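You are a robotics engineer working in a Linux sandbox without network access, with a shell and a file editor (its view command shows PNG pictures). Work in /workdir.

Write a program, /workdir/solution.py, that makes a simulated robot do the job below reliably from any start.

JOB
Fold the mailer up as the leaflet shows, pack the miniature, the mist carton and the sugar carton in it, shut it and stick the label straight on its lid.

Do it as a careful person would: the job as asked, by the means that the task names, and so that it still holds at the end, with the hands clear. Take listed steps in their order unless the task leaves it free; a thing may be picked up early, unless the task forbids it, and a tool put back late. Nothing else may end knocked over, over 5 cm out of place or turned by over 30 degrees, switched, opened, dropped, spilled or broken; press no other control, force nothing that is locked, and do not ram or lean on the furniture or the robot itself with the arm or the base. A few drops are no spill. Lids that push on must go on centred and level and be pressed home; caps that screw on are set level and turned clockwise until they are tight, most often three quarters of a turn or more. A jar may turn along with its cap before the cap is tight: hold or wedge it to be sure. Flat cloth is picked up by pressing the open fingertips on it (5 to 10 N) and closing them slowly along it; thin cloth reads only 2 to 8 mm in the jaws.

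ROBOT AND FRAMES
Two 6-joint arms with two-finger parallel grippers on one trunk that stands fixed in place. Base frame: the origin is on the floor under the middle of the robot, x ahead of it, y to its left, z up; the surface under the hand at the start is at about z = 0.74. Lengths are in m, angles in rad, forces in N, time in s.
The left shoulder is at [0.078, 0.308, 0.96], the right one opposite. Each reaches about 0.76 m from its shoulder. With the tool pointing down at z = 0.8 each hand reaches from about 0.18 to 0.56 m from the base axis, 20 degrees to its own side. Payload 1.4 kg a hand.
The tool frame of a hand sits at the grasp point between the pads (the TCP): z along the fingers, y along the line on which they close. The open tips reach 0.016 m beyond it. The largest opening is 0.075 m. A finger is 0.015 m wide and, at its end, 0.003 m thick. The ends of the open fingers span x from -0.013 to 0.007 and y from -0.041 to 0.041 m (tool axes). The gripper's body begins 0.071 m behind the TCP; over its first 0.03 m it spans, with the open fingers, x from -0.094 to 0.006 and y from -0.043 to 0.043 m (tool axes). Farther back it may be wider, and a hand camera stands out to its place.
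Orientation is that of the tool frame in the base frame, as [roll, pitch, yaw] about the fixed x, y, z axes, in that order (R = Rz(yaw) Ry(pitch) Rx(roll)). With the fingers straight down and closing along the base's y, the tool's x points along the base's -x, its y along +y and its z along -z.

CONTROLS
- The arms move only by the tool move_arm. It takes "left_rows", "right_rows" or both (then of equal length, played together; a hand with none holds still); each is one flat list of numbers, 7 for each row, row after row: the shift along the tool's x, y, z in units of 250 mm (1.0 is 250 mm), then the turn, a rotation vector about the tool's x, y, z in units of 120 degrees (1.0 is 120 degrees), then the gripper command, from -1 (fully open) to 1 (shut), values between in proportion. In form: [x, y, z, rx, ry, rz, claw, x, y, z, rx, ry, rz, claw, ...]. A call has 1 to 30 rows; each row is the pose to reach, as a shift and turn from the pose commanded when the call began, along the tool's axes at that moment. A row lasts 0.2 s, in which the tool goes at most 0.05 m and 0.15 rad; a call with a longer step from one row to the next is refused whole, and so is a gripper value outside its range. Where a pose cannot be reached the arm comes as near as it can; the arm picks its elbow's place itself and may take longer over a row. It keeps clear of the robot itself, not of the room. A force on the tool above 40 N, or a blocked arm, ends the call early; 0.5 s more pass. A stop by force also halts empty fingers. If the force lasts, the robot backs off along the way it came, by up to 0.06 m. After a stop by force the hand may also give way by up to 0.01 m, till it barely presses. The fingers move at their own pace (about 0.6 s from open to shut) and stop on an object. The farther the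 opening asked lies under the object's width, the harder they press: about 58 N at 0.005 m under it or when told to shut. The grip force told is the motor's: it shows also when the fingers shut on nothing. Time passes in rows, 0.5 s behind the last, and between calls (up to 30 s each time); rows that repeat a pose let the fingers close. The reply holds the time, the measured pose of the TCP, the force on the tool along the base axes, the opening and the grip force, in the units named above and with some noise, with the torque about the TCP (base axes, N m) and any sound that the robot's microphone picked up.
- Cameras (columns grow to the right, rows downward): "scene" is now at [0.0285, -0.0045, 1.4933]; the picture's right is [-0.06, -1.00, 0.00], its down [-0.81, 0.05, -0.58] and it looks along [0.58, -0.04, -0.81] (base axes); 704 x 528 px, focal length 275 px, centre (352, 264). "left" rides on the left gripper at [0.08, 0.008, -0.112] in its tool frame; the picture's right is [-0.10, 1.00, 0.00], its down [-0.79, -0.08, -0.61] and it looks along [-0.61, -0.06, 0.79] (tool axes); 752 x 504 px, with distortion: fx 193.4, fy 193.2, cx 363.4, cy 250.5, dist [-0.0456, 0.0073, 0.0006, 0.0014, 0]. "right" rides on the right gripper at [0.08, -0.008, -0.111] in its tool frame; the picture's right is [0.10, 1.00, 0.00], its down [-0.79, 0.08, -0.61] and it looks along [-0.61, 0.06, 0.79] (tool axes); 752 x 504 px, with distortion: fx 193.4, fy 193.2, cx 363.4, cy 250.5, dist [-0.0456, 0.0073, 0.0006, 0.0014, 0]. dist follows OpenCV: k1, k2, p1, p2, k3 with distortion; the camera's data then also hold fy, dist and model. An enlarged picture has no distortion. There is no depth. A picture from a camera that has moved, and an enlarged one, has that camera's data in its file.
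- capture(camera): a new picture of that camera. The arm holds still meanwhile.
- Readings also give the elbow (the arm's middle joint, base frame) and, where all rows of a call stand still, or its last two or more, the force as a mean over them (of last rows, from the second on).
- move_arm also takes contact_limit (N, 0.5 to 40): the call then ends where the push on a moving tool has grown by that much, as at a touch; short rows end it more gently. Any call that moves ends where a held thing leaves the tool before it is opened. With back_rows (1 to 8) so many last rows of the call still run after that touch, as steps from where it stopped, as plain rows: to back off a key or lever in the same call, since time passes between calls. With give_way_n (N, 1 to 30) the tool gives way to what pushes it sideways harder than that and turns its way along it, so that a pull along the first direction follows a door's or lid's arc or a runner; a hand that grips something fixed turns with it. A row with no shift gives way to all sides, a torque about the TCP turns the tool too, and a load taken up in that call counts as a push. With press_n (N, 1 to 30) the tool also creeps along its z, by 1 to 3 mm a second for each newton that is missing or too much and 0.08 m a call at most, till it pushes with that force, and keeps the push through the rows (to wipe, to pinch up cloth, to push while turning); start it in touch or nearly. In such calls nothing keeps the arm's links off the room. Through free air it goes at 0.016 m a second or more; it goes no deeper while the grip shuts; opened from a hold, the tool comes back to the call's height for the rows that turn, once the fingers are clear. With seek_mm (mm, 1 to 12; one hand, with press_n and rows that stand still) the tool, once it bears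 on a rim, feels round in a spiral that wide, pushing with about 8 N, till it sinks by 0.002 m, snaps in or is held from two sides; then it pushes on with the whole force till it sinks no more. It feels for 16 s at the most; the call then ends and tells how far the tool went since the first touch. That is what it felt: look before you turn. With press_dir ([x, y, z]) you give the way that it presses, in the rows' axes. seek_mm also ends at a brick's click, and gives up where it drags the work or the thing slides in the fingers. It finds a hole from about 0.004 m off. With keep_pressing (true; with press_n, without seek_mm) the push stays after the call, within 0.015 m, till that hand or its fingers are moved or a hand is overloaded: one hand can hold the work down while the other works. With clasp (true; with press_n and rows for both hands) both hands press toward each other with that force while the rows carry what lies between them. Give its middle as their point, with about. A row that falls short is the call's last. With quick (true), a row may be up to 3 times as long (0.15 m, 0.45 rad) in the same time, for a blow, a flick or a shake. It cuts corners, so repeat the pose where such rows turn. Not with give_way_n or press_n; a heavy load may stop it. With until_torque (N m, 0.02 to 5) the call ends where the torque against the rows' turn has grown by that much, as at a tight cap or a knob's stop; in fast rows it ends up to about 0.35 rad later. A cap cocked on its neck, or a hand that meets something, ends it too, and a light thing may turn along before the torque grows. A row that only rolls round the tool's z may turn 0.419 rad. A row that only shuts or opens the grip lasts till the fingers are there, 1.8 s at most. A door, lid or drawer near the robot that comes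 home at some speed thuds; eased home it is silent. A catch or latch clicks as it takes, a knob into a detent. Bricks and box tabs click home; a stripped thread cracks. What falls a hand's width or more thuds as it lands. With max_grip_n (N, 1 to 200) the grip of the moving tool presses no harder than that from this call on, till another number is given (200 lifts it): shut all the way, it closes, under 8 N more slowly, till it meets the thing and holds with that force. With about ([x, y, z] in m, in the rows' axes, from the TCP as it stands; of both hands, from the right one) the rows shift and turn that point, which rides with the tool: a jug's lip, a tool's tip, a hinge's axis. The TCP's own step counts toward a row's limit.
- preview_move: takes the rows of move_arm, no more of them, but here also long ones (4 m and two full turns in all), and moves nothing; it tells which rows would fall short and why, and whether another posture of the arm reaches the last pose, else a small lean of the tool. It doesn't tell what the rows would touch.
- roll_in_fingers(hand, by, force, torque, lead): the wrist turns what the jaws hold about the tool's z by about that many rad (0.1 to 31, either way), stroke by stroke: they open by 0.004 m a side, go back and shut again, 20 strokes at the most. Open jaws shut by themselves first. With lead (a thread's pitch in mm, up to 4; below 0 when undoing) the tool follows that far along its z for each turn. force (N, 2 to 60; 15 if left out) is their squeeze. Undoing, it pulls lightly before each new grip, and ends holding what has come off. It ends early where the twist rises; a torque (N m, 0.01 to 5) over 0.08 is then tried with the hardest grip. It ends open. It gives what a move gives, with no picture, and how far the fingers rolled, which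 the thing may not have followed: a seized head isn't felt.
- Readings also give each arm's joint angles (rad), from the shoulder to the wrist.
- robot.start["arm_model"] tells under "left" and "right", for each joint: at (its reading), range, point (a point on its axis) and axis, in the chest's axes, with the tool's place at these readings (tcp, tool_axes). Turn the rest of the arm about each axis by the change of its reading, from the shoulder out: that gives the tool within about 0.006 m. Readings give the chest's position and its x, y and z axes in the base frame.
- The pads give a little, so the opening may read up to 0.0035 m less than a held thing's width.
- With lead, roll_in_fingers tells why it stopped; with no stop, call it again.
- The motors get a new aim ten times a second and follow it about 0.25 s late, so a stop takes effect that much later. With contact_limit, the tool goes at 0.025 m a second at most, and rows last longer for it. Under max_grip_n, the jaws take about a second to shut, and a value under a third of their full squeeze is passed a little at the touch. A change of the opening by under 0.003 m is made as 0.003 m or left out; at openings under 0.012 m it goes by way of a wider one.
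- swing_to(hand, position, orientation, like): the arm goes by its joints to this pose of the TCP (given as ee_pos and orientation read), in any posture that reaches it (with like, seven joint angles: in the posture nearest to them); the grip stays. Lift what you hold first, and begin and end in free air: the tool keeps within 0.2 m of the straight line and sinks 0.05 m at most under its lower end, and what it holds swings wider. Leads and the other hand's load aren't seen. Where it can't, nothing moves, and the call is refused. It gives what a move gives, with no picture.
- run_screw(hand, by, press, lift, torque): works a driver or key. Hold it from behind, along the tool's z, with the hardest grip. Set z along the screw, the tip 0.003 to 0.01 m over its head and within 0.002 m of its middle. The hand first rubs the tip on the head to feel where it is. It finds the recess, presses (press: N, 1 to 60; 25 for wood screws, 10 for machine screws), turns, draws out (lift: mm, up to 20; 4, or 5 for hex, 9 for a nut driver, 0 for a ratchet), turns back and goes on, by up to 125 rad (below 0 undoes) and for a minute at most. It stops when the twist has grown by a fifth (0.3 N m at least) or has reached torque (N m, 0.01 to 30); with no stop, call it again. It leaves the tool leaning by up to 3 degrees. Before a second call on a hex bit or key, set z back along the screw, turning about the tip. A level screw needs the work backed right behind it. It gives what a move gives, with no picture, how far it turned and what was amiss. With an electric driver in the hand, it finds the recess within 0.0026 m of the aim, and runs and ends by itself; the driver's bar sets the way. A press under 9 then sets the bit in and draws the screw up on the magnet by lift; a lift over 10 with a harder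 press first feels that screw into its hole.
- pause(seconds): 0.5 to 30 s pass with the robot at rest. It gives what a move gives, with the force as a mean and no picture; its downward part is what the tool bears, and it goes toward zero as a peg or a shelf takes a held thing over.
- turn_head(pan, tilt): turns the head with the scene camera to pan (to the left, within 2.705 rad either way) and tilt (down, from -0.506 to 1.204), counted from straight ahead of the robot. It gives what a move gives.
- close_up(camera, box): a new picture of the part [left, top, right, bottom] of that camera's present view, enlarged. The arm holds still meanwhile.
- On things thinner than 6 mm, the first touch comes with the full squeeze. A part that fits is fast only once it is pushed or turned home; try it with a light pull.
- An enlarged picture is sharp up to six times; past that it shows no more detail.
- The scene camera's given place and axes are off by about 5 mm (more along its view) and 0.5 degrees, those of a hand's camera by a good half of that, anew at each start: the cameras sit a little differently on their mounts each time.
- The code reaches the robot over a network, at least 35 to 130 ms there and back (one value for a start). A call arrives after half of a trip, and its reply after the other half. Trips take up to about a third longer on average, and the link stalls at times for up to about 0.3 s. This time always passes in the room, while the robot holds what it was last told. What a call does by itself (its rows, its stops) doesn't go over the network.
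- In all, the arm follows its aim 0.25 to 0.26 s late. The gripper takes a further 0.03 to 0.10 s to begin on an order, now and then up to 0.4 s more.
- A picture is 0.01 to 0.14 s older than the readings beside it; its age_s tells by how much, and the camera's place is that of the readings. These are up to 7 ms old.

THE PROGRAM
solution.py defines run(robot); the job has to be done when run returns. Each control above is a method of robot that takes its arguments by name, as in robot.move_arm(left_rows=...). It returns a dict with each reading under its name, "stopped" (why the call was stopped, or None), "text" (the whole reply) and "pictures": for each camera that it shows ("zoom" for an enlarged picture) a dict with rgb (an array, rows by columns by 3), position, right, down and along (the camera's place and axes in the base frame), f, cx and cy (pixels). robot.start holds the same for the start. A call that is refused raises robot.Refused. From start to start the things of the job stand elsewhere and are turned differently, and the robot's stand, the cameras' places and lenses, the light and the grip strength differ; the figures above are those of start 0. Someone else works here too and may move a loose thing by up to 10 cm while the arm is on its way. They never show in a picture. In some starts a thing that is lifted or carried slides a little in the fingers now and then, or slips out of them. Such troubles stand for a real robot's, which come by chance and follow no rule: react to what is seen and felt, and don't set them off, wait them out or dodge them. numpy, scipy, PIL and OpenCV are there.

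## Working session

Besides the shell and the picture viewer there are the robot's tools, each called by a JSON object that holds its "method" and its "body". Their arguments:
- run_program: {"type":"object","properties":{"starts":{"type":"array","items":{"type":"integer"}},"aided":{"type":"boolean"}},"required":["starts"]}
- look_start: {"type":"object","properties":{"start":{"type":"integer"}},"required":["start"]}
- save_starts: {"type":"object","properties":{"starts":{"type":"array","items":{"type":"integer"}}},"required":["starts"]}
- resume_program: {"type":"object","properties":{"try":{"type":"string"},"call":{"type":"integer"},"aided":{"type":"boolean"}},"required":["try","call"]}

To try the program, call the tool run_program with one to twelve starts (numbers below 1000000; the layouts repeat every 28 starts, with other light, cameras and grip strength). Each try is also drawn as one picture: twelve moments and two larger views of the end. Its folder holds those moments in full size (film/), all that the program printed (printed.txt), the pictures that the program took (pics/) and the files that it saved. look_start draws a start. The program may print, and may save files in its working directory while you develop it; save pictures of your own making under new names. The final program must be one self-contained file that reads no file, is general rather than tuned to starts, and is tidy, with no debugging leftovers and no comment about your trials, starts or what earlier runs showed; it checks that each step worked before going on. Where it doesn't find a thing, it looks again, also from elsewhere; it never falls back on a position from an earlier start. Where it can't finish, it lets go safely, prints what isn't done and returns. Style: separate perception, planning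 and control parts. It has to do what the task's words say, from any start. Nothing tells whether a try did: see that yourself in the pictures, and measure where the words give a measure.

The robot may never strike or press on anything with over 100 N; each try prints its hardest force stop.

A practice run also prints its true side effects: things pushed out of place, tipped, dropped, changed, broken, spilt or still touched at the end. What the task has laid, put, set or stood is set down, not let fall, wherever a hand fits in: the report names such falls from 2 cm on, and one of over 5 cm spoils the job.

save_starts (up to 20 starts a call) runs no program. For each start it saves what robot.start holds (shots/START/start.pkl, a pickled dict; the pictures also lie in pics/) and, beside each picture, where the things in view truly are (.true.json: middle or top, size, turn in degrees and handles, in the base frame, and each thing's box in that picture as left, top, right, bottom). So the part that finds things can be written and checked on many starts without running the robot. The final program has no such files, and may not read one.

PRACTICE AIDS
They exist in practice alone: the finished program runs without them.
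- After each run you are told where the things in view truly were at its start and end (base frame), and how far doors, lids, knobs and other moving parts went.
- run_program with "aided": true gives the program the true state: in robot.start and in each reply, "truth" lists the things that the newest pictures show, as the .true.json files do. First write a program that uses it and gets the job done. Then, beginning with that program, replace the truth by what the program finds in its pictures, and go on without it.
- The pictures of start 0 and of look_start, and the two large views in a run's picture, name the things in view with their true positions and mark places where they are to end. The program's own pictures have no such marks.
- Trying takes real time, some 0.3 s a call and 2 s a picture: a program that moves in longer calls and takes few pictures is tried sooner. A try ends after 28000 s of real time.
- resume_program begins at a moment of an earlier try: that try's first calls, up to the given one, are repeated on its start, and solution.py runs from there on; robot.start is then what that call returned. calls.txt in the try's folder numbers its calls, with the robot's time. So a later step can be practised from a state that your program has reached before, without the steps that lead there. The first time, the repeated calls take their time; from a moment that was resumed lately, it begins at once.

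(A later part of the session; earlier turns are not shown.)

```bash
cd /workdir && cat src/40_fold.py && cat dev/dbg.py dev/all.py dev/h5.py dev/mk.sh dev/off.py dev/o.sh
```

```text
# ----------------------------------------------------------------------------------------------
# Control: the motions of folding
# ----------------------------------------------------------------------------------------------

def lift_edge(hand, panel):
    """Bend a flat panel up a little by the friction of a fingertip on its edge, so that a finger gets under it."""
    start = panel.at(0, -0.4, press=0, clear=7)
    for squeeze in (7., 8.5, 8.5):
        hand.reach(start.shifted(0.025 * UP))
        hand.feel(start)
        edge = [panel.at(0, -0.4, force, 0) for force in (0, 1, squeeze)]
        hand.go(start, *(aim.pushing(aim.push - 2 * UP) for aim in edge), speed=0.02)
        hand.job.note('edge', hand)
        hand.follow([panel.at(angle, -0.4, squeeze) for angle in steps(0, 36, 9)], 5, speed=0.02)
        hand.job.note('lifted', hand)
        slipped = np.linalg.norm(hand.lag[:2]) > 0.015
        hand.go(panel.at(36, -0.4, press=0), panel.at(36, 0, press=0, clear=25), speed=0.04)
        if not slipped:
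            return
        hand.job.observe()
        if hand.job.box.angles[panel.name + hand.name[0].upper()] > 6:
            return
    raise Trouble('the fingertip slips off an ear')


def swing_over(hand, panel, first, last, most):
    """Get a finger behind a panel that stands at an angle, swing it over its crease and let it spring back."""
    depth = panel.depth(first)
    hand.reach(panel.at(first, depth, press=0, clear=15, up=12))
    hand.go(panel.at(first, depth, press=0, clear=15), speed=0.06)
    hand.settle()
    hand.go(panel.at(first, depth, press=0), panel.at(first, depth, 3), speed=0.04)
    hand.job.note('behind', hand)
    hand.follow([panel.at(angle, np.interp(angle, (first, first + 40), (depth, 14)), np.interp(angle, (20, 60), (3, 0)))
                 for angle in steps(first, last, 12)], most)
    hand.job.note('over', hand)
    hand.wait(6)
    hand.go(*(panel.at(angle, 14, press=0) for angle in steps(last, 70, 12)), speed=0.08)
    hand.go(hand.aim.shifted((10 * panel.way + 45 * UP) / 1000))
    hand.park()


def fold_back_ear(hand, holder):
    holder.press(fingertip((35, 76), (20, 0)), 22)
    angle = hand.job.box.angles['back ear' + hand.name[0].upper()]
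    if angle < 8:
        lift_edge(hand, BACK_EAR_EDGE)
    swing_over(hand, BACK_EAR, max(angle, 12), 165, 6)
    holder.lift_off()


def tilt_front_wall(hand):
    """Raise the wall a little by its ear."""
    if hand.job.box.angles['front ear' + hand.name[0].upper()] < 12:
        lift_edge(hand, FRONT_EAR_EDGE)
        hand.job.note('ear set', hand)
    hand.reach(under_front_ear(150, 30))
    hand.feel(under_front_ear(150, 1.1))
    hand.go(under_front_ear(142, 2.5), under_front_ear(120, 2.5), speed=0.04)
    hand.job.note('under', hand)
    if np.linalg.norm(hand.lag) > 0.007:
        raise Trouble('the finger does not get under the ear')
    clamp = pose(on('front earR', (108, -80, 1.5), **{'front earR': 35}), (55, 0))
    hand.go(clamp.opened(12), clamp, clamp, speed=0.05)
    hand.go(*(clamp.carried(turning('front', 0, a)) for a in steps(0, 33, 6)), speed=0.05)
    hand.job.note('33', hand)
    hand.wait(3)
    loose = clamp.carried(turning('front', 0, 15)).opened(30)
    hand.go(clamp.carried(turning('front', 0, 15)), loose, loose.shifted(mm(45, 0, 35)), speed=0.08)
    hand.job.note('wall set', hand)


def fold_front_wall(hand, holder):
    holder.press(fingertip((45, 20), (22, 0)), 22)
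    angle = hand.job.box.angles['front']
    if angle < 8:
        tilt_front_wall(hand)
    swing_over(hand, FRONT_WALL, max(angle, 12), 155, 10)
    holder.lift_off()


def fold_front_ear(hand, holder):
    holder.press(fingertip((140, 0), (5, 0)), 15)
    hand.reach(on_front_ear(0, 44, 55, 85))
    hand.go(on_front_ear(0, 44, 0, 85))
    hand.go(on_front_ear(0, 10, 0, 87), on_front_ear(20), speed=0.06)
    hand.go(*(on_front_ear(a) for a in steps(20, 162, 10)), speed=0.1)
    hand.job.note('162', hand)
    hand.wait(8)
    hand.go(*(on_front_ear(a) for a in steps(162, 90, 15)), on_front_ear(90, 25), on_front_ear(90, 25, 55))
    hand.park()
    holder.lift_off()


def raise_back_wall(hand, holder):
    """Turn the wall up by its ear, in strokes; the hand ends holding it there and pressing the mailer down."""
    holder.hover(on_front_wall(90, 44, y=-50))
    holder.go(on_front_wall(width=44, y=-50))
    holder.go(on_front_wall(width=10), on_front_wall(), on_front_wall(), on_front_wall(down=12), speed=0.05)
    hand.job.observe(front=90)
    hand.reach(on_back_ear(0, 0, 30, 40))
    hand.go(on_back_ear(0, 0, 30))
    wall = 0
    for turn in (60, 58, None):
        hand.go(on_back_ear(wall, 0, 12), on_back_ear(wall, 0), on_back_ear(wall, 0), speed=0.05)
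        hand.go(*(on_back_ear(wall + a, a) for a in steps(0, turn or 94 - wall, 6)), speed=0.08)
        hand.job.note('turned', hand)
        if turn:
            hand.wait(4)
            rest = 0.6 * (wall + turn - 11)
            hand.go(*(on_back_ear(wall + a, a) for a in steps(turn, rest - wall, 8)), on_back_ear(rest, rest - wall, 14), on_back_ear(rest, 0, 14))
            wall = rest
            hand.job.note(f'rest {rest}', hand)
    hand.go(hand.aim.pushing(-20 * UP), speed=0.04)
    holder.go(on_front_wall(), on_front_wall(width=40), speed=0.06)
    holder.go(on_front_wall(90, 40))


def bend_lid_back(hand):
    hand.reach(against_lid(0, 30))
    hand.go(against_lid(0, 4), *(against_lid(a) for a in steps(0, -50, 8)), speed=0.08)
    hand.job.note('lid back', hand)
    hand.wait(3)
    hand.go(*(against_lid(a, 5) for a in steps(-50, -10, 10)), against_lid(0, 25))


def get_under_side(hand, holder, lift):
    """The holder tips the mailer up while the fingers go under the side's flat strip."""
    held = holder.aim
    hand.reach(under_side(255, 50))
    holder.go(held.eased, held.eased.shifted(lift / 1000 * UP), speed=0.06)
    hand.job.note('raised', holder)
    hand.go(under_side(255, 8))
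    hand.go(under_side(215, 8), under_side(212, 30), speed=0.05)
    holder.go(held.eased, held, speed=0.06)


def roll_side(hand, holder):
    """Raise the outer wall and roll the inner one over the ears; push its foot out and draw it down till its tab clicks."""
    hand.go(*(behind_side(a) for a in steps(15, 90, 8)), speed=0.08)
    hand.job.note('90', hand)
    hand.go(*(over_side(a) for a in steps(0, 150, 15)), speed=0.05)
    hand.job.note(150, hand)
    clicks, hand.rig.brace = hand.clicks, holder.name
    for force in (14, 15, 16, 17):
        hand.go(inside_side(25, force, 10 - force), speed=0.03)
        hand.job.note(f'out {force}', hand, holder)
        hand.go(inside_side(22, force, force - 4), speed=0.03)
        hand.job.note('down', hand, holder)
        hand.go(inside_side(22, 3), speed=0.03)
        if hand.clicks > clicks:
            hand.go(inside_side(22, 0), speed=0.03)
            hand.rig.brace = None
            return
    raise Trouble('a side wall does not click home')


def leave_side(hand):
    hand.go(astride_side(20, 36, y=-10), speed=0.06)
    hand.go(astride_side(20, 90, y=-25))
    hand.park()


def fold_first_side(hand, holder):
    raise_back_wall(holder, hand)
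    hand.job.observe(back=90)
    bend_lid_back(hand)
    hand.job.observe(lid=-25)
    get_under_side(hand, holder, 42)
    hand.job.observe(outerL=15)
    roll_side(hand, holder)
    loose = holder.aim.eased.opened(16)
    holder.go(holder.aim.eased, loose, speed=0.05)
    holder.go(loose.shifted(mm(0, -40, 60)))
    hand.job.box = hand.job.box.folded(outerL=90, topL=90, innerL=90)
    holder.park()
    leave_side(hand)


def fold_second_side(hand, holder):
    holder.hover(astride_side(24, 90, y=-25))
    holder.go(astride_side(24, 36, y=-15))
    holder.go(astride_side(0, 36, y=-15), astride_side(0, 36, y=-15), astride_side(0, 36, -10 * UP, y=-15), speed=0.05, max_grip_n=200)
    get_under_side(hand, holder, 35)
    hand.job.observe(outerR=15)
    roll_side(hand, holder)
    hand.job.box = hand.job.box.folded(outerR=90, topR=90, innerR=90)
    leave_side(hand)
    holder.go(holder.aim.eased, speed=0.06)
    leave_side(holder)


def grip_box(hand):
    hand.hover(on_box_front(30, 45))
    hand.go(on_box_front(30))
    hand.go(on_box_front(10), on_box_front(), on_box_front(), on_box_front(down=10), speed=0.06, max_grip_n=200)
    hand.job.observe()


def release_box(hand):
    hand.go(on_box_front(), on_box_front(24), speed=0.06)
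    hand.go(on_box_front(24, 45))


def fold_wing(hand, holder):
    grip_box(holder)
    lid = hand.job.box.angles['lid']
    start = behind_wing(0, lid, 12, 0)
    hand.reach(start.shifted(mm(45, 0, 40)))
    hand.go(start)
    hand.go(*(behind_wing(a, np.interp(a, (0, 45), (lid, -8))) for a in steps(0, 172, 10)), speed=0.07)
    hand.job.note(172, hand)
    hand.wait(4)
    hand.go(*(behind_wing(a, -12, 4, 0) for a in steps(172, 80, 15)), speed=0.08)
    hand.go(hand.aim.shifted(mm(50, 0, 20)))
    hand.job.observe(**{'wing' + hand.name[0].upper(): 100})
    hand.park()
    release_box(holder)


def fold_flap(hand, holder):
    grip_box(holder)
    lid = hand.job.box.angles['lid']
    hand.reach(on_flap(0, lid, 60, 60, -lid))
    hand.go(on_flap(0, lid, 60, 0, -lid))
    hand.go(on_flap(10, -10, 30), on_flap(10, -10), on_flap(10, -10), speed=0.06)
    hand.go(*(on_flap(a, np.interp(a, (10, 100), (-10, -28))) for a in steps(10, 100, 8)), speed=0.08)
    hand.job.note('folded', hand)
    hand.wait(4)
    hand.go(*(on_flap(a, -22) for a in steps(100, 58, 10)), on_flap(58, -22, 40), on_flap(58, -22, 40, 60))
    hand.job.observe(flap=55)
    hand.park()
    release_box(holder)


def shut_lid(hand, holder):
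    """Push the flap in while the lid comes down, so that it goes behind the front wall; then press the lid home."""
    holder.hover(on_side_top(30))
    holder.go(on_side_top(6), speed=0.06)
    holder.settle()
    holder.go(on_side_top(0, 3), on_side_top(0, 20), speed=0.04)
    hand.rig.brace = holder.name
    hand.job.observe()
    lid, flap = hand.job.box.angles['lid'], hand.job.box.angles['flap']
    start = over_flap(lid, flap, 12)
    hand.reach(start.shifted(mm(30, 0, 40)))
    hand.go(start)
    way = [(max(lid, a), b) for a, b in ((lid, flap), (0, 68), (15, 80), (25, 95), (28, 106)) if b >= flap]
    way += [(a, 115) for a in np.linspace(np.clip(lid, 30, 40), 62, 5)]
    hand.follow([over_flap(a, b) for a, b in way], 4)
    hand.job.note('tucked', hand)
    if np.linalg.norm(hand.lag) > 0.018:
        raise Trouble('the flap does not go in')
    hand.go(over_flap(62, 115, width=52), on_lid(63, 22, 54, 5, 2.5), speed=0.04)
    hand.job.note('astride', hand)
    hand.go(on_lid(64, 12, 57, 6), on_lid(67, 5, 66, 6), speed=0.04)
    hand.job.note('67', hand)
    holder.lift_off()
    holder.go(on_side_top(30).shifted(0.03 * OUT), speed=0.06)
    hand.follow([on_lid(lid, 5, 68, 7) for lid in (76, 83, 90)], 5)
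    hand.go(on_lid(90, 5, 68, 12), on_lid(90, 5, 68, 18), speed=0.04)
    hand.job.note('home', hand)
    hand.lift_off()
    hand.job.box = hand.job.box.folded(lid=90, flap=90, wingL=90, wingR=90)


def move_by_wall(job, target):
    """Take the open box by its front wall and draw it toward another place."""
    def reaches():
        path = slide_path(job.box, target, job.table)
        return path, [stroke_length(hand.arm.model, on_box_front().of(hand.name), path, job.table) for hand in job.hands]

    index = int(np.argmax(reaches()[1]))
    hand = job.hands[index]
    grip_box(hand)
    path, lengths = reaches()
    count = max(int(lengths[index]), 1)
    hand.within(Frame()).go(*(on_box_front(down=1).of(hand.name).carried(path[k]) for k in range(count)), speed=0.06)
    job.box = Mailer(path[count - 1], job.box.angles)
    job.note(f'drawn {count}/{len(path.p)} to {job.box.frame.p[:2].round(3)} {job.box.frame.yaw:.0f}')
    release_box(hand)


def slide(job, target):
    """Drag the mailer toward another place with both hands pressing on it."""
    here, path = job.box.frame, slide_path(job.box, target, job.table)
    grip, count = slide_grip({hand: job.obstacles(hand) for hand in HANDS}, touches(job.box), path)
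    for hand in job.hands:
        hand.hover(grip[hand.name].of(hand.name).shifted(0.02 * UP))
    if np.linalg.norm(job.box.frame.p - here.p) < 0.008:
        plans = {}
        for hand, touch in grip.items():
            aims = [touch.carried(path[k]) for k in range(count)]
            drags = [DRAG * (b.tips - a.tips) / max(np.linalg.norm(b.tips - a.tips), 0.003) for a, b in zip(aims, aims[1:])]
            plans[hand] = [aims[0].shifted(0.006 * UP), aims[0], aims[0].pushing(-WEIGHT * UP), aims[0].pushing(drags[0] - WEIGHT * UP)]
            plans[hand] += [aim.pushing(drag - WEIGHT * UP) for aim, drag in zip(aims[1:], drags)]
        job.rig.move(0.04, **{hand: plan[:3] for hand, plan in plans.items()})
        job.rig.move(0.025, **{hand: plan[3:] for hand, plan in plans.items()})
        arms = job.rig.arms
        for _ in range(2):
            job.rig.move(0.025, **{hand: [arm.aim.pushing(arm.aim.push + np.clip(arm.lacking, -2, 2) * (1, 1, 0))] for hand, arm in arms.items()})
        job.box = Mailer(path[count - 1], job.box.angles)
        job.rig.move(0.06, **{hand: [arm.aim.pushing(-WEIGHT * UP), arm.aim.eased, arm.aim.eased.shifted(0.025 * UP)] for hand, arm in arms.items()})
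        job.note(f'slid {count}/{len(path.p)} to {job.box.frame.p[:2].round(3)} {job.box.frame.yaw:.0f}')


import pickle, time, traceback
np.set_printoptions(precision=4, suppress=True, linewidth=170)
TRUE_NAME = {'front wall': 'front', 'back wall': 'back', 'lid': 'lid', 'tuck flap': 'flap'}
for _s, _w in (('L', 'left'), ('R', 'right')):
    TRUE_NAME.update({f'{_w} front ear': 'front ear' + _s, f'{_w} back ear': 'back ear' + _s, f'{_w} outer wall': 'outer' + _s, f'{_w} wall top': 'top' + _s,
                      f'{_w} inner wall': 'inner' + _s, f'{_w} lid wing': 'wing' + _s})
SHORT = {n: {'front': 'F', 'back': 'B', 'lid': 'Lid', 'flap': 'Fl'}.get(n) or ''.join(w[0] for w in n[:-1].split()) + n[-1] for n in PANELS}


class Spy:
    """Counts calls and keeps the truth."""
    def __init__(self, robot):
        self.r = robot; self.start = robot.start; self.Refused = robot.Refused; self.n = 0; self.truth = {}
    def __getattr__(self, name):
        def call(**kw):
            rep = getattr(self.r, name)(**kw); self.n += 1
            if rep.get('stopped'): print(f'#{self.n} STOP', rep['stopped'][:110])
            heard = rep.get('text', '').partition('heard')[2].split('\n')[0]
            if heard and not globals().get('Fake'): print(f'#{self.n} heard{heard[:60]}')
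            if rep.get('truth'): self.truth = {t['name'].replace('mailer ', ''): t for t in rep['truth']}
            return rep
        return call


def freeze(o):
    if isinstance(o, dict): return {k: freeze(v) for k, v in o.items()}
    if isinstance(o, (list, tuple)): return type(o)(freeze(v) for v in o)
    if type(o).__name__ in ('Frame', 'Aim', 'Arm', 'ArmModel', 'Mailer', 'Block', 'Table'): return {'__c': type(o).__name__, **freeze(o.__dict__)}
    return o
def thaw(o):
    if isinstance(o, dict):
        d = {k: thaw(v) for k, v in o.items() if k != '__c'}
        if '__c' in o: x = object.__new__(globals()[o['__c']]); x.__dict__.update(d); return Mailer(x.frame, x.angles) if o['__c'] == 'Mailer' else x
        return d
    if isinstance(o, (list, tuple)): return type(o)(thaw(v) for v in o)
    return o
def pack_view(v):
    return dict(png=cv2.imencode('.png', v.rgb)[1].tobytes(), position=v.frame.p, right=v.frame.R[:, 0], down=v.frame.R[:, 1], along=v.frame.R[:, 2], f=v.f[0], fy=v.f[1], cx=v.centre[0], cy=v.centre[1], dist=v.dist)


class Dev(Job):
    """Takes the mailer from the truth, and logs."""
    first, last, tries, verbose, C, step = 0, 99, 1, True, None, -1
    def __init__(s, robot):
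        spy = Spy(robot); s.log = []; s.shown = {}; s.sticky = {}
        st = min(map(pickle.loads, STATES), key=lambda st: abs(st['reply']['t'] - robot.start['t']) + 100 * np.abs(vec(*st['reply']['left_ee_pos']) - robot.start['left_ee_pos']).sum()) if 'STATES' in globals() else None
        if st: spy.n, spy.start = st['n'], st['reply']
        Job.__init__(s, spy)
        if st:
            s.rig.__dict__.update(thaw(st['rig'])); s.__dict__.update(thaw(st['job'])); s.hands = [Hand(s, h) for h in HANDS]; s.first = s.step; s.rig.look()
        s.L, s.R = s.hands
    def keep(s):
        st = dict(n=s.rig.robot.n, reply={k: v for k, v in s.rig.reply.items() if k not in ('pictures', 'truth')},
                  rig=freeze({k: v for k, v in s.rig.__dict__.items() if k not in ('robot', 'reply', 'overview')}),
                  job=freeze({k: v for k, v in s.__dict__.items() if k not in ('rig', 'hands', 'L', 'R', 'log', 'demands', 'first', 'last', 'tries', 'verbose')}))
        pickle.dump(st, open(f'state{s.rig.robot.n}.pkl', 'wb'))
    def true_box(s):
        T = s.rig.robot.truth; m = T.get('mailer')
        if m is None: return None, 0, 0
        F = flat(*m['centre'][:2], m['yaw'])
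        if s.C is None: s.C = s.box.frame @ F.inverse()
        s.sticky.update({TRUE_NAME[k]: t['now'] for k, t in T.items() if 'now' in t})
        return Mailer(s.C @ F, s.sticky), m['tilt'], m['centre'][2] - 0.7415
    def shot(s, tag):
        v = s.look(s.box.frame(mm(0, 50, 40)), 0.46); box, tilt, z = s.true_box()
        s.log.append(dict(n=s.rig.robot.n, tag=tag, step=s.step, view=pack_view(v), tint=s.tint, true=freeze(box), tilt=tilt, prior=freeze(s.box), arms=freeze(s.rig.arms), T=s.rig.robot.truth, cartons=freeze(s.cartons), C=freeze(s.C)))
        return box, tilt, z
    def tell(s, box, tilt, z):
        if box is None: return 'no truth'
        d = s.box.frame.inverse() @ box.frame; out = ''
        for n, a in box.angles.items():
            if abs(a - s.shown.get(n, 0)) > 2.5: out += f'{SHORT[n]}={a:.0f} '; s.shown[n] = a
        if np.abs(d.p).max() > 0.0025 or abs(d.yaw) > 1.5 or tilt > 1: out += f'|{d.p[0] * 1000:.0f},{d.p[1] * 1000:.0f},{d.yaw:.0f}' + (f' t{tilt}' if tilt > 1 else '')
        return out
    def now(s, hand):
        a = hand.arm; r = lambda v: ','.join(f'{x:.0f}' for x in v); B = s.box.frame.R.T; m = vec(SIDE[hand.name] * -1, 1, 1)
        return f"{hand.name[0].upper()}(e {r(-m * (B @ a.lag) * 1000)} L {r(m * (B @ a.load))} w{a.width * 1000:.0f})"
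    def note(s, tag, *hands):
        if tag is None: return
        if getattr(s, 'traced', ''): print('   lag/extra', s.traced); s.traced = ''
        if not hands: print(f'#{s.rig.robot.n}', tag)
        elif s.verbose: print(f' {s.rig.robot.n + 1}', tag, *(s.now(h) for h in hands), s.tell(*s.shot(tag)))
    def observe(s, **expected):
        s.box = s.box.folded(**expected)
        box, tilt, z = s.shot('observe'); t = s.tell(box, tilt, z)
        if t: print(f' {s.rig.robot.n} obs', t)
        if box: s.box = box
    def begin(s, k):
        s.step = k
        if k > s.last: raise Trouble('enough')
        s.keep(); print(f'== {k} {STEPS[k].name} state{s.rig.robot.n} t={s.rig.reply["t"]:.0f}')
    def end(s, k): pass
    def trace(s, hand, extra, way): s.traced = getattr(s, 'traced', '') + f' {hand.arm.lag @ way * 1000:.0f}/{extra:.1f}'
    def main(s, body=None):
        try:
            if s.box is None: s.survey(); s.observe()
            (body or s.work)()
        except Trouble as e: print('END:', e)
        except Exception: print(traceback.format_exc())
        s.keep(); print('last state', s.rig.robot.n, 't', s.rig.reply['t'])
        for i in range(0, len(s.log), 50): pickle.dump(s.log[i:i + 50], open(f'log{i:04d}.pkl', 'wb'))


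def WHY(o, *aims):
    for a in aims:
        q, room = o.model.solve(a.frame); body = np.vstack([*o.model.parts(q, a.width)[1:], a.frame(o.cargo)])
        print('   why', a.tips, 'q', q.round(2), 'room %.2f things %.3f table %.3f other %.3f z %.3f plat %.3f' % (room, o.things.query(body)[0].min(), o.table.clearance(body).min(), o.other_arm.query(body)[0].min(), body[:, 2].min() - TABLE, platform_room(body)))


if 'sys' not in globals():
    import builtins
    def print(*a, **k):
        with open('out.txt', 'a') as f: builtins.print(*a, file=f)
        if globals().get('LOUD') or str(a[0]).startswith(('END', 'last', 'Traceback')): builtins.print(*a)


def _park(self, park=Hand.park):
    if self.job.verbose and self.job.step >= 0 and np.linalg.norm(self.arm.aim.tips - self.job.box.frame.p) < 0.3:
        t = self.job.tell(*self.job.shot('park'))
        if t: print(f' {self.rig.robot.n} park', t)
    park(self)
Hand.park = _park

def run(robot):
    j = Dev(robot); j.tries = 2
    j.main()

def run(robot):
    j = Dev(robot); j.last = 6
    j.main()
#!/bin/bash
# usage: mk.sh main.py [state.pkl ...]
cd /workdir; cat src/*.py dev/dbg.py $1 > solution.py; shift
if [ -n "$1" ]; then python3 -c "
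import sys
print('\nSTATES =', repr([open(f,'rb').read() for f in sys.argv[1:]]))" "$@" >> solution.py; fi
python3 -m py_compile solution.py
import sys,os,glob,json,time
for f in sorted(glob.glob('/workdir/src/*.py'))+['/workdir/dev/dbg.py']: exec(compile(open(f).read(),f,'exec'))
sys.path.insert(0,'/workdir/dev')
from mont import mont
def lastrun(): return sorted(glob.glob('/workdir/runs/*'))[-1]
def bgr(v): return cv2.cvtColor(v.rgb,cv2.COLOR_RGB2BGR)
def loadview(png):
    j=json.load(open(png[:-4]+'.json')); j['rgb']=cv2.cvtColor(cv2.imread(png),cv2.COLOR_BGR2RGB); return View(j)
def truth(i):
    T={}
    for c in ['scene','right','left']:
        for t in json.load(open(f'/workdir/shots/{i}/pics/000_{c}.true.json'))['things']: T[t['name']]=t
    return T
def dots(im,uv,col=(0,0,255),r=1):
    for u in np.atleast_2d(uv):
        if np.abs(u).max()<3000: cv2.circle(im,tuple(np.round(u*8).astype(int)),r*8,col,-1,cv2.LINE_AA,3)
def survey(s):
    D=pickle.load(open(f'/workdir/runs/062_start{s}/survey.pkl','rb')); D['v']={k:View(p) for k,p in D['pics'].items()}
    E=Frame(*D['eye'])
    for k,v in D['v'].items():
        if v.dist is None: v.frame=E@v.frame
    D['B']=Frame(*D['blank']); return D
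SV=(0,4,6,11,13,15,16)
def unpack_view(d): return View({**d,'rgb':cv2.imdecode(np.frombuffer(d['png'],np.uint8),1)})
def log(run): return pickle.load(open(glob.glob(f'/workdir/runs/{run}*/log.pkl')[0],'rb'))
class Still:
    Refused=Exception
    def __init__(s,start): s.start=start
def job(run,n):
    st=pickle.load(open(glob.glob(f'/workdir/runs/{run}/state{n}.pkl')[0],'rb')); j=Dev(Still(st['reply']))
    j.rig.__dict__.update(thaw(st['rig'])); j.__dict__.update(thaw(st['job'])); j.hands=[Hand(j,h) for h in HANDS]; j.L,j.R=j.hands; return j
def log(run): return [e for f in sorted(glob.glob(f'/workdir/runs/{run}/log*.pkl')) for e in pickle.load(open(f,'rb'))]
#!/bin/bash
# usage: o.sh run start firststep [laststep] [width]
e=$(( ${4:-98} + 1 )); echo "--- $2"; sed -n "/^== $3 /,\$p" /workdir/runs/$1_start$2/out.txt | sed "/^== $e /,\$d" | grep -v 'places\|felt' | cut -c1-${5:-170}
```

```bash
cd /workdir && cat src/32_hand.py src/30_rig.py
```

```text
class Hand:
    """One hand at work. It takes the right hand's poses in the mailer's frame, or its own in a given frame."""

    def __init__(self, job, name, frame=None):
        self.job, self.name, self.frame, self.rig, self.arm = job, name, frame, job.rig, job.rig.arms[name]

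    def within(self, frame):
        return Hand(self.job, self.name, frame)

    def placed(self, aim):
        return aim.carried(self.frame) if self.frame else aim.of(self.name).carried(self.job.box.frame)

    @property
    def aim(self):
        if self.frame:
            return self.arm.aim.carried(self.frame.inverse())
        return self.arm.aim.carried(self.job.box.frame.inverse()).of(self.name)

    @property
    def clicks(self):
        return self.rig.clicks

    @property
    def lag(self):
        return self.arm.lag

    def go(self, *aims, speed=0.12, **options):
        self.rig.move(speed, options, **{self.name: [self.placed(aim) for aim in aims]})

    def reach(self, aim):
        """Go to an aim in free air by a way that touches nothing."""
        self.rig.move(0.2, **{self.name: self.job.obstacles(self.name).route(self.arm.aim.eased, self.placed(aim))})

    def follow(self, aims, most, speed=0.05):
        """Go from aim to aim against what resists, pushing along the way by up to most (N) harder than planned."""
        extra, last = 0., self.arm.aim
        for aim in map(self.placed, aims):
            way, last = unit(aim.tips - last.tips), aim
            for _ in range(3):
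                self.rig.move(speed, **{self.name: [aim.pushing(aim.push + extra * way)]})
                extra = np.clip(extra + 0.8 * self.arm.lacking @ way, -1., most)
                self.job.trace(self, extra, way)  # DEV
                if self.arm.lag @ way < 0.005 or extra == most:
                    break

    def feel(self, touch):
        """Touch the table, and correct the arm's model for the height that the fingertip finds."""
        self.go(touch.shifted(0.005 * UP))
        self.go(touch.pushing(-4 * UP), speed=0.03)
        self.job.note(f'felt {self.arm.lag[2] * 1000:.1f}')
        self.arm.shift(np.clip(self.arm.lag[2], -0.004, 0.004))
        self.go(touch.shifted(0.003 * UP), speed=0.04)

    def settle(self):
        self.rig.settle(self.name)

    def wait(self, seconds):
        self.rig.take(self.rig.robot.pause(seconds=seconds))

    def park(self):
        if np.linalg.norm(self.arm.aim.tips - parked(self.arm.model).tips) > 0.02:
            self.within(Frame()).reach(parked(self.arm.model))

    def hover(self, aim):
        """Reach an aim just short of the mailer, and make sure that it is still there."""
        for _ in range(3):
            self.reach(aim)
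            self.job.observe()
            if np.linalg.norm(self.aim.tips - aim.tips) < 0.008:
                return
        raise Trouble('the mailer does not stay in its place')

    def press(self, touch, force):
        """Hold the mailer down."""
        self.hover(touch.shifted(0.02 * UP))
        self.go(touch.shifted(0.008 * UP), touch, touch.pushing(-force * UP), speed=0.04)
        self.rig.brace = self.name

    def lift_off(self):
        self.rig.brace = None
        self.go(self.aim.eased, self.aim.eased.shifted(0.02 * UP), speed=0.06)


class StandIn(Hand):
    """Notes the aims that a motion asks of a hand instead of taking them."""

    def __init__(self, job, name):
        self.job, self.name, self.rig, self.aims = job, name, self, []

    @property
    def aim(self):
        return self.aims[-1]

    @property
    def clicks(self):
        return len(self.aims)

    def go(self, *aims, **options):
        self.aims += aims

    def follow(self, aims, most, speed=None):
        self.aims += aims

    def idle(self, *arguments):
        """Nothing to note."""

    reach = hover = feel = go
    lag = np.zeros(3)
    settle = wait = park = idle


class Rehearsal:
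    """Goes through a step's motions without the robot to find the room that they take."""

    def __init__(self, job, step, box):
        self.box, self.skew = box, job.skew
        hands = [StandIn(self, hand) for hand in HANDS]
        step.motions(*hands)
        self.demands = Demands({hand.name: [aim.of(hand.name) for aim in hand.aims] for hand in hands}, box, job.models, job.table)

    def observe(self, **expected):
        self.box = self.box.folded(**expected)
    def note(self, *a, **k): pass  # DEV
    def keep(self, *a, **k): pass  # DEV


# ----------------------------------------------------------------------------------------------
# Control
# ----------------------------------------------------------------------------------------------

FRICTION = vec(.0045, .012, .0095, .007, .0075, .006)   # how far each joint stays behind its command, rad
BACKLASH = vec(.003, .0007, .0007, .0009, .0026, .002)


class Arm:
    """One arm's state: what it was told, and what that takes to overcome friction."""

    def __init__(self, hand, reply):
        self.hand, self.model = hand, ArmModel(hand)
        self.read(reply)
        self.lash = np.zeros(6)
        self.restart(Aim(self.reading, self.width))

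    def read(self, reply):
        angles = reply[self.hand + '_orientation']
        self.reading = Frame(reply[self.hand + '_ee_pos'], Rotation.from_euler('xyz', angles).as_matrix())
        self.q = inverse(self.hand, self.reading)[0]
        self.width = reply[self.hand + '_gripper_width']
        self.force = vec(*reply[self.hand + '_contact_force'])

    def restart(self, command):
        self.command, self.goal, self.lead = command, self.q, np.zeros(6)
        self.aim = Aim(self.tool, command.width)

    @property
    def true_q(self):
        return self.q - self.lash

    @property
    def tool(self):
        return self.model.tool(self.true_q)

    @property
    def load(self):
        """The force that the fingertips put on what they touch, from how far the joints are bent."""
        bent = (inverse(self.hand, self.command.frame)[0] - self.q) / FRICTION
        return np.linalg.lstsq(levers(self.hand, self.q) / (STIFFNESS * FRICTION)[:, None], bent, rcond=None)[0]

    @property
    def lag(self):
        """How far the fingertips are from their aim."""
        return self.aim.tips - self.tool(vec(0, 0, TIP))

    @property
    def lacking(self):
        """The further push that would bring the fingertips to their aim."""
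        arms = levers(self.hand, self.q)
        return np.linalg.solve(arms.T @ (arms / STIFFNESS[:, None]), self.lag)

    @property
    def parts(self):
        return self.model.parts(self.true_q, self.width)

    def refit(self, sights):
        fit_arm(self.model, sights)
        self.aim = Aim(self.model.tool(self.goal), self.aim.width)

    def shift(self, height):
        self.model.x = self.model.x + height * np.eye(len(self.model.x))[2]
        self.aim = self.aim.shifted(height * UP)

    def advance(self, aim):
        """Carry the plan on to an aim; gives what the motors have to be told for it."""
        goal, _ = self.model.solve(aim.frame)
        joints = chain(self.hand, goal)[1]
        friction = FRICTION + vec(0, 0.019, 0, 0, 0, 0) * (np.linalg.norm(joints[4] - joints[0]) - 0.35)
        limit = np.maximum(friction, np.abs(self.lead) - np.abs(goal - self.goal))
        self.lead = np.clip(self.lead + 3 * (goal - self.goal), -limit, limit)
        self.lash = np.clip(self.lash + (goal - self.goal), -BACKLASH, BACKLASH)
        self.goal, self.aim = goal, aim
        give = levers(self.hand, goal) @ aim.push / STIFFNESS
        return Aim(forward(self.hand, np.clip(goal + self.lead + self.lash + give, Q_LO + 0.01, Q_HI - 0.01)), aim.width)

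    def rows(self, commands):
        """move_arm's rows for these commands."""
        rows, origin = [], self.command.frame.inverse()
        for command in commands:
            step = origin @ command.frame
            rows += [*(step.p / 0.25), *(logv(step.R) / np.radians(120)), np.clip(1 - 2 * command.width / OPEN, -1, 1)]
        self.command = commands[-1]
        return [float(v) for v in rows]


def cut(here, plans, shift, turn, jaw):
    """Cut the hands' lists of aims into steps of limited size; the k-th aims of both are reached together."""
    paths = {hand: [] for hand in plans}
    for k in range(max(map(len, plans.values()))):
        there = {hand: plan[k] if k < len(plan) and plan[k] else here[hand] for hand, plan in plans.items()}
        count = 1
        for hand in plans:
            step = here[hand].frame.inverse() @ there[hand].frame
            count = max(count, np.linalg.norm(step.p) / shift, np.linalg.norm(logv(step.R)) / turn,
                        abs(there[hand].width - here[hand].width) / jaw,
                        np.linalg.norm(there[hand].push - here[hand].push) / 2.5)
        count = int(np.ceil(count - 1e-6))
        for hand in plans:
            paths[hand] += [here[hand].toward(there[hand], (i + 1) / count) for i in range(count)]
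        here = there
    return paths


class Rig:
    """The robot, moved and read in the table's frame."""

    def __init__(self, robot):
        self.robot, self.reply = robot, robot.start
        self.arms = {hand: Arm(hand, robot.start) for hand in HANDS}
        self.eye_error = Frame()
        self.overview = None
        self.brace = None   # the hand that holds the mailer down and pushes against the other
        self.clicks = 0

    def take(self, reply):
        self.reply = reply
        self.clicks += 'click' in reply['text'].partition('heard')[2]
        for arm in self.arms.values():
            arm.read(reply)

    def move(self, speed=0.12, options=None, **plans):
        """Take the hands through their lists of aims. A stop drops both hands' pushes, which are taken up again."""
        for hand, other in zip(HANDS, HANDS[::-1]):
            held = self.arms[hand].aim
            if hand == self.brace and hand not in plans:
                plans[hand] = [held.pushing(held.push * UP - aim.push * (0.5, 0.5, 0)) for aim in plans[other]]
        for _ in range(8):
            paths = cut({hand: self.arms[hand].aim for hand in plans}, plans, 0.2 * speed, min(0.12, 0.04 + 0.6 * speed), 0.026)
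            for hand, path in paths.items():
                rooms = [self.arms[hand].model.solve(aim.frame)[1] for aim in path]
                if min(rooms) < 0:
                    raise Trouble(f'the {hand} hand cannot reach {np.round(path[np.argmin(rooms)].frame.p, 3)}')
            pressing = {hand: [arm.aim] for hand, arm in self.arms.items() if hand not in plans and arm.aim.push.any()}
            plans = self.play(paths, options or {})
            if not plans:
                return
            if 'left the tool' not in self.reply['stopped']:
                break
            if pressing:
                self.move(0.06, **pressing)
        raise Trouble(f"a move was stopped ({self.reply['stopped']})")

    def play(self, paths, options):
        """Send the rows for these paths; gives what a stop has left of them."""
        commands = {hand: [self.arms[hand].advance(aim) for aim in path] for hand, path in paths.items()}
        commands = cut({hand: self.arms[hand].command for hand in paths}, commands, 0.049, 0.148, OPEN)
        count = len(next(iter(commands.values())))
        for first in range(0, count, 30):
            told = {hand: self.arms[hand].command for hand in paths}
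            rows = {hand + '_rows': self.arms[hand].rows(part[first:first + 30]) for hand, part in commands.items()}
            verdict = self.robot.preview_move(**rows)['text']
            if 'fall short' in verdict:
                for hand in paths:
                    self.arms[hand].restart(told[hand])
                raise Trouble(verdict)
            self.take(self.robot.move_arm(**rows, **options))
            if self.reply['stopped']:
                row = re.search(r'row (\d+)', self.reply['stopped'])
                done = min(first + (int(row[1]) - 1 if row else 0), count - 1)
                for hand, arm in self.arms.items():
                    arm.restart(Aim(arm.reading, (commands[hand][done] if hand in paths else arm.command).width))
                return {hand: path[done * len(path) // count:] for hand, path in paths.items()}
        return None

    def settle(self, *hands, tolerance=0.0012, tries=2):
        """Take out what friction has left between a free hand and its aim."""
        for _ in range(tries):
            off = [h for h in hands if np.linalg.norm(self.arms[h].tool.p - self.arms[h].aim.frame.p) > tolerance]
            if not off:
                return
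            for hand in off:
                arm = self.arms[hand]
                error = arm.goal - arm.true_q
                reverse = (error * arm.lead < 0) & (np.abs(error) > 0.002)
                arm.lead = np.where(reverse, np.sign(error) * 0.85 * FRICTION, arm.lead + error)
            self.play({hand: [self.arms[hand].aim] for hand in off}, {})

    def look(self, point=None, size=None):
        """A picture from the head camera: all of it, or enlarged to show size (m, top to bottom) round a point."""
        if point is None:
            view = self.overview = View(self.robot.capture(camera='scene')['pictures']['scene'])
        else:
            whole = self.overview
            radius = max(size / 2 * whole.f[0] / ((point - whole.frame.p) @ whole.frame.R[:, 2]), 30) * vec(4 / 3, 1)
            radius = np.minimum(radius, whole.size / 2)
            middle = np.clip(whole.project(point), radius, whole.size - radius)
            box = [int(round(v)) for v in (*(middle - radius), *(middle + radius))]
            view = View(self.robot.close_up(camera='scene', box=box)['pictures']['zoom'])
        view.frame = self.eye_error @ view.frame
        return view

    def hand_view(self, hand):
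        """A picture from a hand's camera, and that camera's mount on the tool."""
        arm = self.arms[hand]
        view = View(self.robot.capture(camera=hand)['pictures'][hand])
        mount = arm.reading.inverse() @ view.frame
        view.frame = arm.model.camera(arm.true_q, mount)
        return view, mount
```

```bash
cd /workdir && grep -h "obs.*|" runs/07[24]_start*/out.txt runs/069*/out.txt | awk -F'|' '{split($2,a,","); if (a[1]*a[1]+a[2]*a[2]>400) print}' | cut -c1-120 | head -50; for r in 074_start9 074_start11; do python3 dev/pt.py $r shift; done
```

```text
 172 obs |-80,-87,18
 798 obs |-49,8,7
 627 obs |17,40,-17
 744 obs |181,62,28 t32
 186 obs |18,22,-8
 1076 obs |-3,-36,-2
 144 obs |42,11,22
 1097 obs |29,-11,2
 790 obs |27,-8,10
 1088 obs |8,-32,0
 1000 obs wR=81 |23,-25,2
 180 obs |20,20,-8
 146 obs |36,10,22
 407 obs F=67 feL=10 |10,45,-12
299 1 [0.26 1.65 0.28 0.02] tilt 0 {'feR': 13, 'beL': 4}
495 5 [0.58 1.82 0.56 0.02] tilt 0 {'beR': 9}
555 5 [1.29 1.23 0.18 0.02] tilt 0 {'Lid': 11}
563 6 [11.85 34.37 28.3   0.27] tilt 0 {'Lid': 16}
573 6 [-59.28  38.24 -66.77   0.41] tilt 0 {'Lid': -27}
576 6 [-41.97  -3.59 -56.07   0.38] tilt 0 {'Lid': -12}
592 6 [-0.41  2.6  -0.15  0.02] tilt 1 {'Lid': 3}
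636 7 [-65.61  52.35 -65.73   0.2 ] tilt 0 {'Lid': -9}
731 8 [65.53 46.35 66.11  0.23] tilt 0 {'Lid': -38}
792 10 [2.33 2.37 0.26 0.01] tilt 0 {'Lid': -3}
861 12 [41.65 51.89 85.53  0.23] tilt 0 {'Lid': -7, 'wR': -23}
1000 13 [ 5.68 55.01 -0.05  0.33] tilt 0 {'Lid': 26, 'Fl': -4, 'wL': -9, 'wR': -5}
074_start9 53 mean [0.58 1.37 0.04 0.02] sd [1.11 0.66 0.36 0.01] s each 0.28
100 0 [ 21.52 -19.6   54.64   0.33] tilt 0 {}
119 0 [-75.86  24.57 -35.86   0.23] tilt 0 {'beL': 12}
626 5 [-1.01  0.84  0.35  0.02] tilt 0 {'beR': 7}
686 5 [ 0.17  0.72 -0.39  0.02] tilt 0 {'Lid': 10}
899 10 [19.77  4.48 17.35  0.14] tilt 0 {'Lid': 5, 'wL': -35}
910 10 [30.21 28.54 50.19  0.29] tilt 0 {'Lid': 9, 'wL': -82}
913 11 [62.21 39.1  63.63  0.26] tilt 0 {'Lid': -4}
928 11 [-30.02  31.48 -74.03   0.26] tilt 0 {'wR': -11, 'Lid': -12}
1083 13 [-0.43 -0.07  0.08  0.04] tilt 0 {'wL': -14, 'wR': -10, 'Fl': 4, 'Lid': -26}
074_start11 67 mean [ 0.02  0.27 -0.11  0.02] sd [0.85 0.5  0.43 0.01] s each 0.28
```

```bash
cd /workdir && cat src/10_see.py | sed -n 1,153p
```

```text
# ----------------------------------------------------------------------------------------------
# Perception
# ----------------------------------------------------------------------------------------------

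class View:
    """A picture and the frame (right, down, along) of the camera that took it."""

    def __init__(self, picture):
        self.rgb = np.ascontiguousarray(picture['rgb'])
        axes = np.array([picture['right'], picture['down'], picture['along']], float).T
        self.frame = Frame(picture['position'], Rotation.from_matrix(axes).as_matrix())
        self.f = vec(picture['f'], picture.get('fy', picture['f']))
        self.centre = vec(picture['cx'], picture['cy'])
        self.dist = picture.get('dist')
        self.size = vec(self.rgb.shape[1], self.rgb.shape[0])
        smooth = cv2.GaussianBlur(self.rgb.astype(np.float32), (0, 0), 0.8) + 4
        self.log = np.log(smooth)
        self.light, self.glaring = smooth.mean(2), smooth.max(2) > 250
        self.red, self.yellow = self.log[..., 0] - self.log[..., 1], self.log[..., 1] - self.log[..., 2]
        self.brown = self.red + 0.3 * self.yellow

    def balance(self, tint):
        """Count the colours from the table's."""
        self.red, self.yellow = self.red - tint[0], self.yellow - tint[1]

    def project(self, points, frame=None):
        frame = frame or self.frame
        d = (np.asarray(points) - frame.p) @ frame.R
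        depth = np.maximum(d[..., 2], 1e-3)
        x, y = d[..., 0] / depth, d[..., 1] / depth
        if self.dist is not None:
            k1, k2, p1, p2, _ = self.dist
            r2 = np.minimum(x * x + y * y, 9.)
            s = 1 + k1 * r2 + k2 * r2 * r2
            x, y = x * s + 2 * p1 * x * y + p2 * (r2 + 2 * x * x), y * s + p1 * (r2 + 2 * y * y) + 2 * p2 * x * y
        return np.stack([x, y], -1) * self.f + self.centre

    def cast(self, pixels, z):
        """Where the rays through pixels meet a level plane."""
        matrix = vec((self.f[0], 0, self.centre[0]), (0, self.f[1], self.centre[1]), (0, 0, 1))
        rays = cv2.undistortPoints(np.reshape(pixels, (-1, 1, 2)).astype(float), matrix, np.zeros(5) if self.dist is None else np.array(self.dist))
        rays = np.c_[rays[:, 0], np.ones(len(rays))] @ self.frame.R.T
        return self.frame.p + rays * (z - self.frame.p[2]) / np.minimum(rays[:, 2:], -0.05)

    def covered(self, *shapes):
        """Which pixels the hulls of these sets of points cover."""
        image = np.zeros(self.light.shape, np.uint8)
        for points in shapes:
            cv2.fillConvexPoly(image, cv2.convexHull(np.int32(np.clip(self.project(points), -4e3, 4e3) * 16)), 1, shift=4)
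        return image > 0

    def shows(self, pixels, border=5):
        return np.all((pixels > border) & (pixels < self.size - border), -1)

    def sample(self, image, pixels):
        return map_coordinates(image, [pixels[..., 1], pixels[..., 0]], order=1, mode='nearest')

    def rectified(self, image, plane, xs, ys):
        """The image as it lies on a plane's x-y grid (rows follow ys), and where the picture covers it."""
        grid = np.stack([*np.meshgrid(xs, ys), np.zeros((len(ys), len(xs)))], -1)
        pixels = self.project(plane(grid)).astype(np.float32)
        return cv2.remap(image, pixels[..., 0], pixels[..., 1], cv2.INTER_LINEAR), self.shows(pixels, 1)


class Edges:
    """Places in a picture where the card ends, searched for across the expected outline."""

    def __init__(self, view, frame, points, normals, reach):
        pixels = view.project(points, frame)
        tangent = view.project(points + 1e-4 * np.cross([0, 0, 1], normals), frame) - pixels
        across = tangent[:, ::-1] * [1, -1] / np.maximum(np.linalg.norm(tangent, axis=1), 1e-9)[:, None]
        across *= np.sign(np.sum(across * (view.project(points + 1e-4 * normals, frame) - pixels), 1))[:, None]
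        steps = np.arange(-reach - 2, reach + 2.1, 0.5)
        probes = pixels[:, None] + steps[None, :, None] * across[:, None]
        brown, light = view.sample(view.brown, probes), view.sample(view.light, probes)
        drop = sum(brown[:, k:k - 8] - brown[:, 8 - k:len(steps) - k] for k in range(3)) / 3
        drop[(light[:, :-8] < 50) | (light[:, 8:] < 60)] = 0
        ahead = (points - frame.p) @ frame.R[:, 2] > 0.35 * np.linalg.norm(points - frame.p, axis=1)
        self.keep = ahead & view.shows(pixels) & (drop.max(1) > 0.05)
        self.view, self.points, self.across = view, points[self.keep], across[self.keep]
        self.found = (pixels + steps[4:-4][drop.argmax(1)][:, None] * across)[self.keep]

    def misfit(self, frame):
        return np.sum((self.view.project(self.points, frame) - self.found) * self.across, 1)


def blank_edges(view, frame, blank, reach):
    points, normals = along_outline(OUTLINE, 0.004)
    points, normals = blank(points), normals @ blank.R.T
    facing = np.sum((frame.p - points) * normals, 1) > 0
    points[:, 2] = np.where(facing, TABLE + CARD / 2, TABLE + CARD)
    return Edges(view, frame, points, normals, reach)


def fit_camera(view, frame, blank, reaches, free=np.eye(6), spread=(.03, .2)):
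    """Move a camera's frame (along the given freedoms) till the blank's outline lies on its edges."""
    x = np.zeros(free.shape[1])
    weight = 1 / np.repeat(spread, 3)
    for reach in reaches:
        edges = blank_edges(view, frame.nudged(free @ x), blank, reach)
        x = least_squares(lambda v: np.r_[edges.misfit(frame.nudged(free @ v)), weight * (free @ v)], x,
                          loss='cauchy', f_scale=max(0.7, reach / 5), x_scale=0.01, xtol=1e-4, ftol=1e-4).x
    frame = frame.nudged(free @ x)
    return frame, edges, int(np.sum(np.abs(edges.misfit(frame)) < 1.2))


def search_blank(view):
    """The blank's rough place and turn, by trying its outline everywhere on the table."""
    cell = 0.005
    xs, ys = np.arange(-0.15, 1.0, cell), np.arange(-0.7, 0.7, cell)
    plane = Frame([0, 0, TABLE + CARD])
    brown, seen = view.rectified(view.brown, plane, xs, ys)
    light, _ = view.rectified(view.light, plane, xs, ys)
    brown = cv2.GaussianBlur(brown, (0, 0), 1.2)
    slopes = np.dstack(np.gradient(brown)[::-1])
    slopes /= np.linalg.norm(slopes, axis=2, keepdims=True) + 0.01
    slopes *= cv2.erode((seen & (light > 55)).astype(np.uint8), np.ones((3, 3)))[..., None]
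    points, normals = along_outline(OUTLINE, 0.004)
    half, best = 60, (-np.inf, None)
    for yaw in range(0, 360, 3):
        template = np.zeros((2 * half + 1, 2 * half + 1, 2), np.float32)
        cells = np.round(points @ rz(yaw).T / cell).astype(int) + half
        np.add.at(template, (cells[:, 1], cells[:, 0]), -(normals @ rz(yaw).T)[:, :2])
        _, score, _, (i, j) = cv2.minMaxLoc(cv2.matchTemplate(slopes.astype(np.float32), template, cv2.TM_CCORR))
        if score > best[0]:
            best = (score, Frame([xs[i + half], ys[j + half], TABLE], rz(yaw)))
    return best[1], best[0] / len(points)


def fit_blank(view, blank, reaches=(14, 8, 5, 3)):
    """The blank's frame, refined by sliding and turning it on the table."""
    frame, _, hits = fit_camera(view, view.frame, blank, reaches, np.eye(6)[:, [0, 1, 5]])
    return view.frame @ frame.inverse() @ blank, hits


def sight_blank(view, blank, unsure):
    """The blank's edges in a hand camera's picture, or None. While the arm is little known, the search is wider."""
    turns = np.r_[np.zeros((1, 3)), 0.07 * np.eye(3), -0.07 * np.eye(3)][:7 if unsure else 1]
    fits = (fit_camera(view, view.frame.nudged(np.r_[0, 0, 0, turn]), blank, (25, 16, 10, 6, 4, 3)[not unsure:]) for turn in turns)
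    _, edges, hits = max(fits, key=lambda fit: fit[2])
    return edges if hits > 90 else None


def fit_arm(model, sights):
    """Set an arm's model so that all of its camera's sights of the blank agree."""
    def misfit(x):
        parts = [0.5 * edges.misfit(model.camera(q, mount, x)) for q, mount, edges in sights]
        parts = [e / np.sqrt(1 + np.abs(e) / 3) * np.sqrt(40 / len(e)) for e in parts]
        return np.concatenate(parts + [x / model.SPREAD])

    model.x = least_squares(misfit, model.x, x_scale=model.SPREAD, xtol=1e-4, ftol=1e-4).x
```

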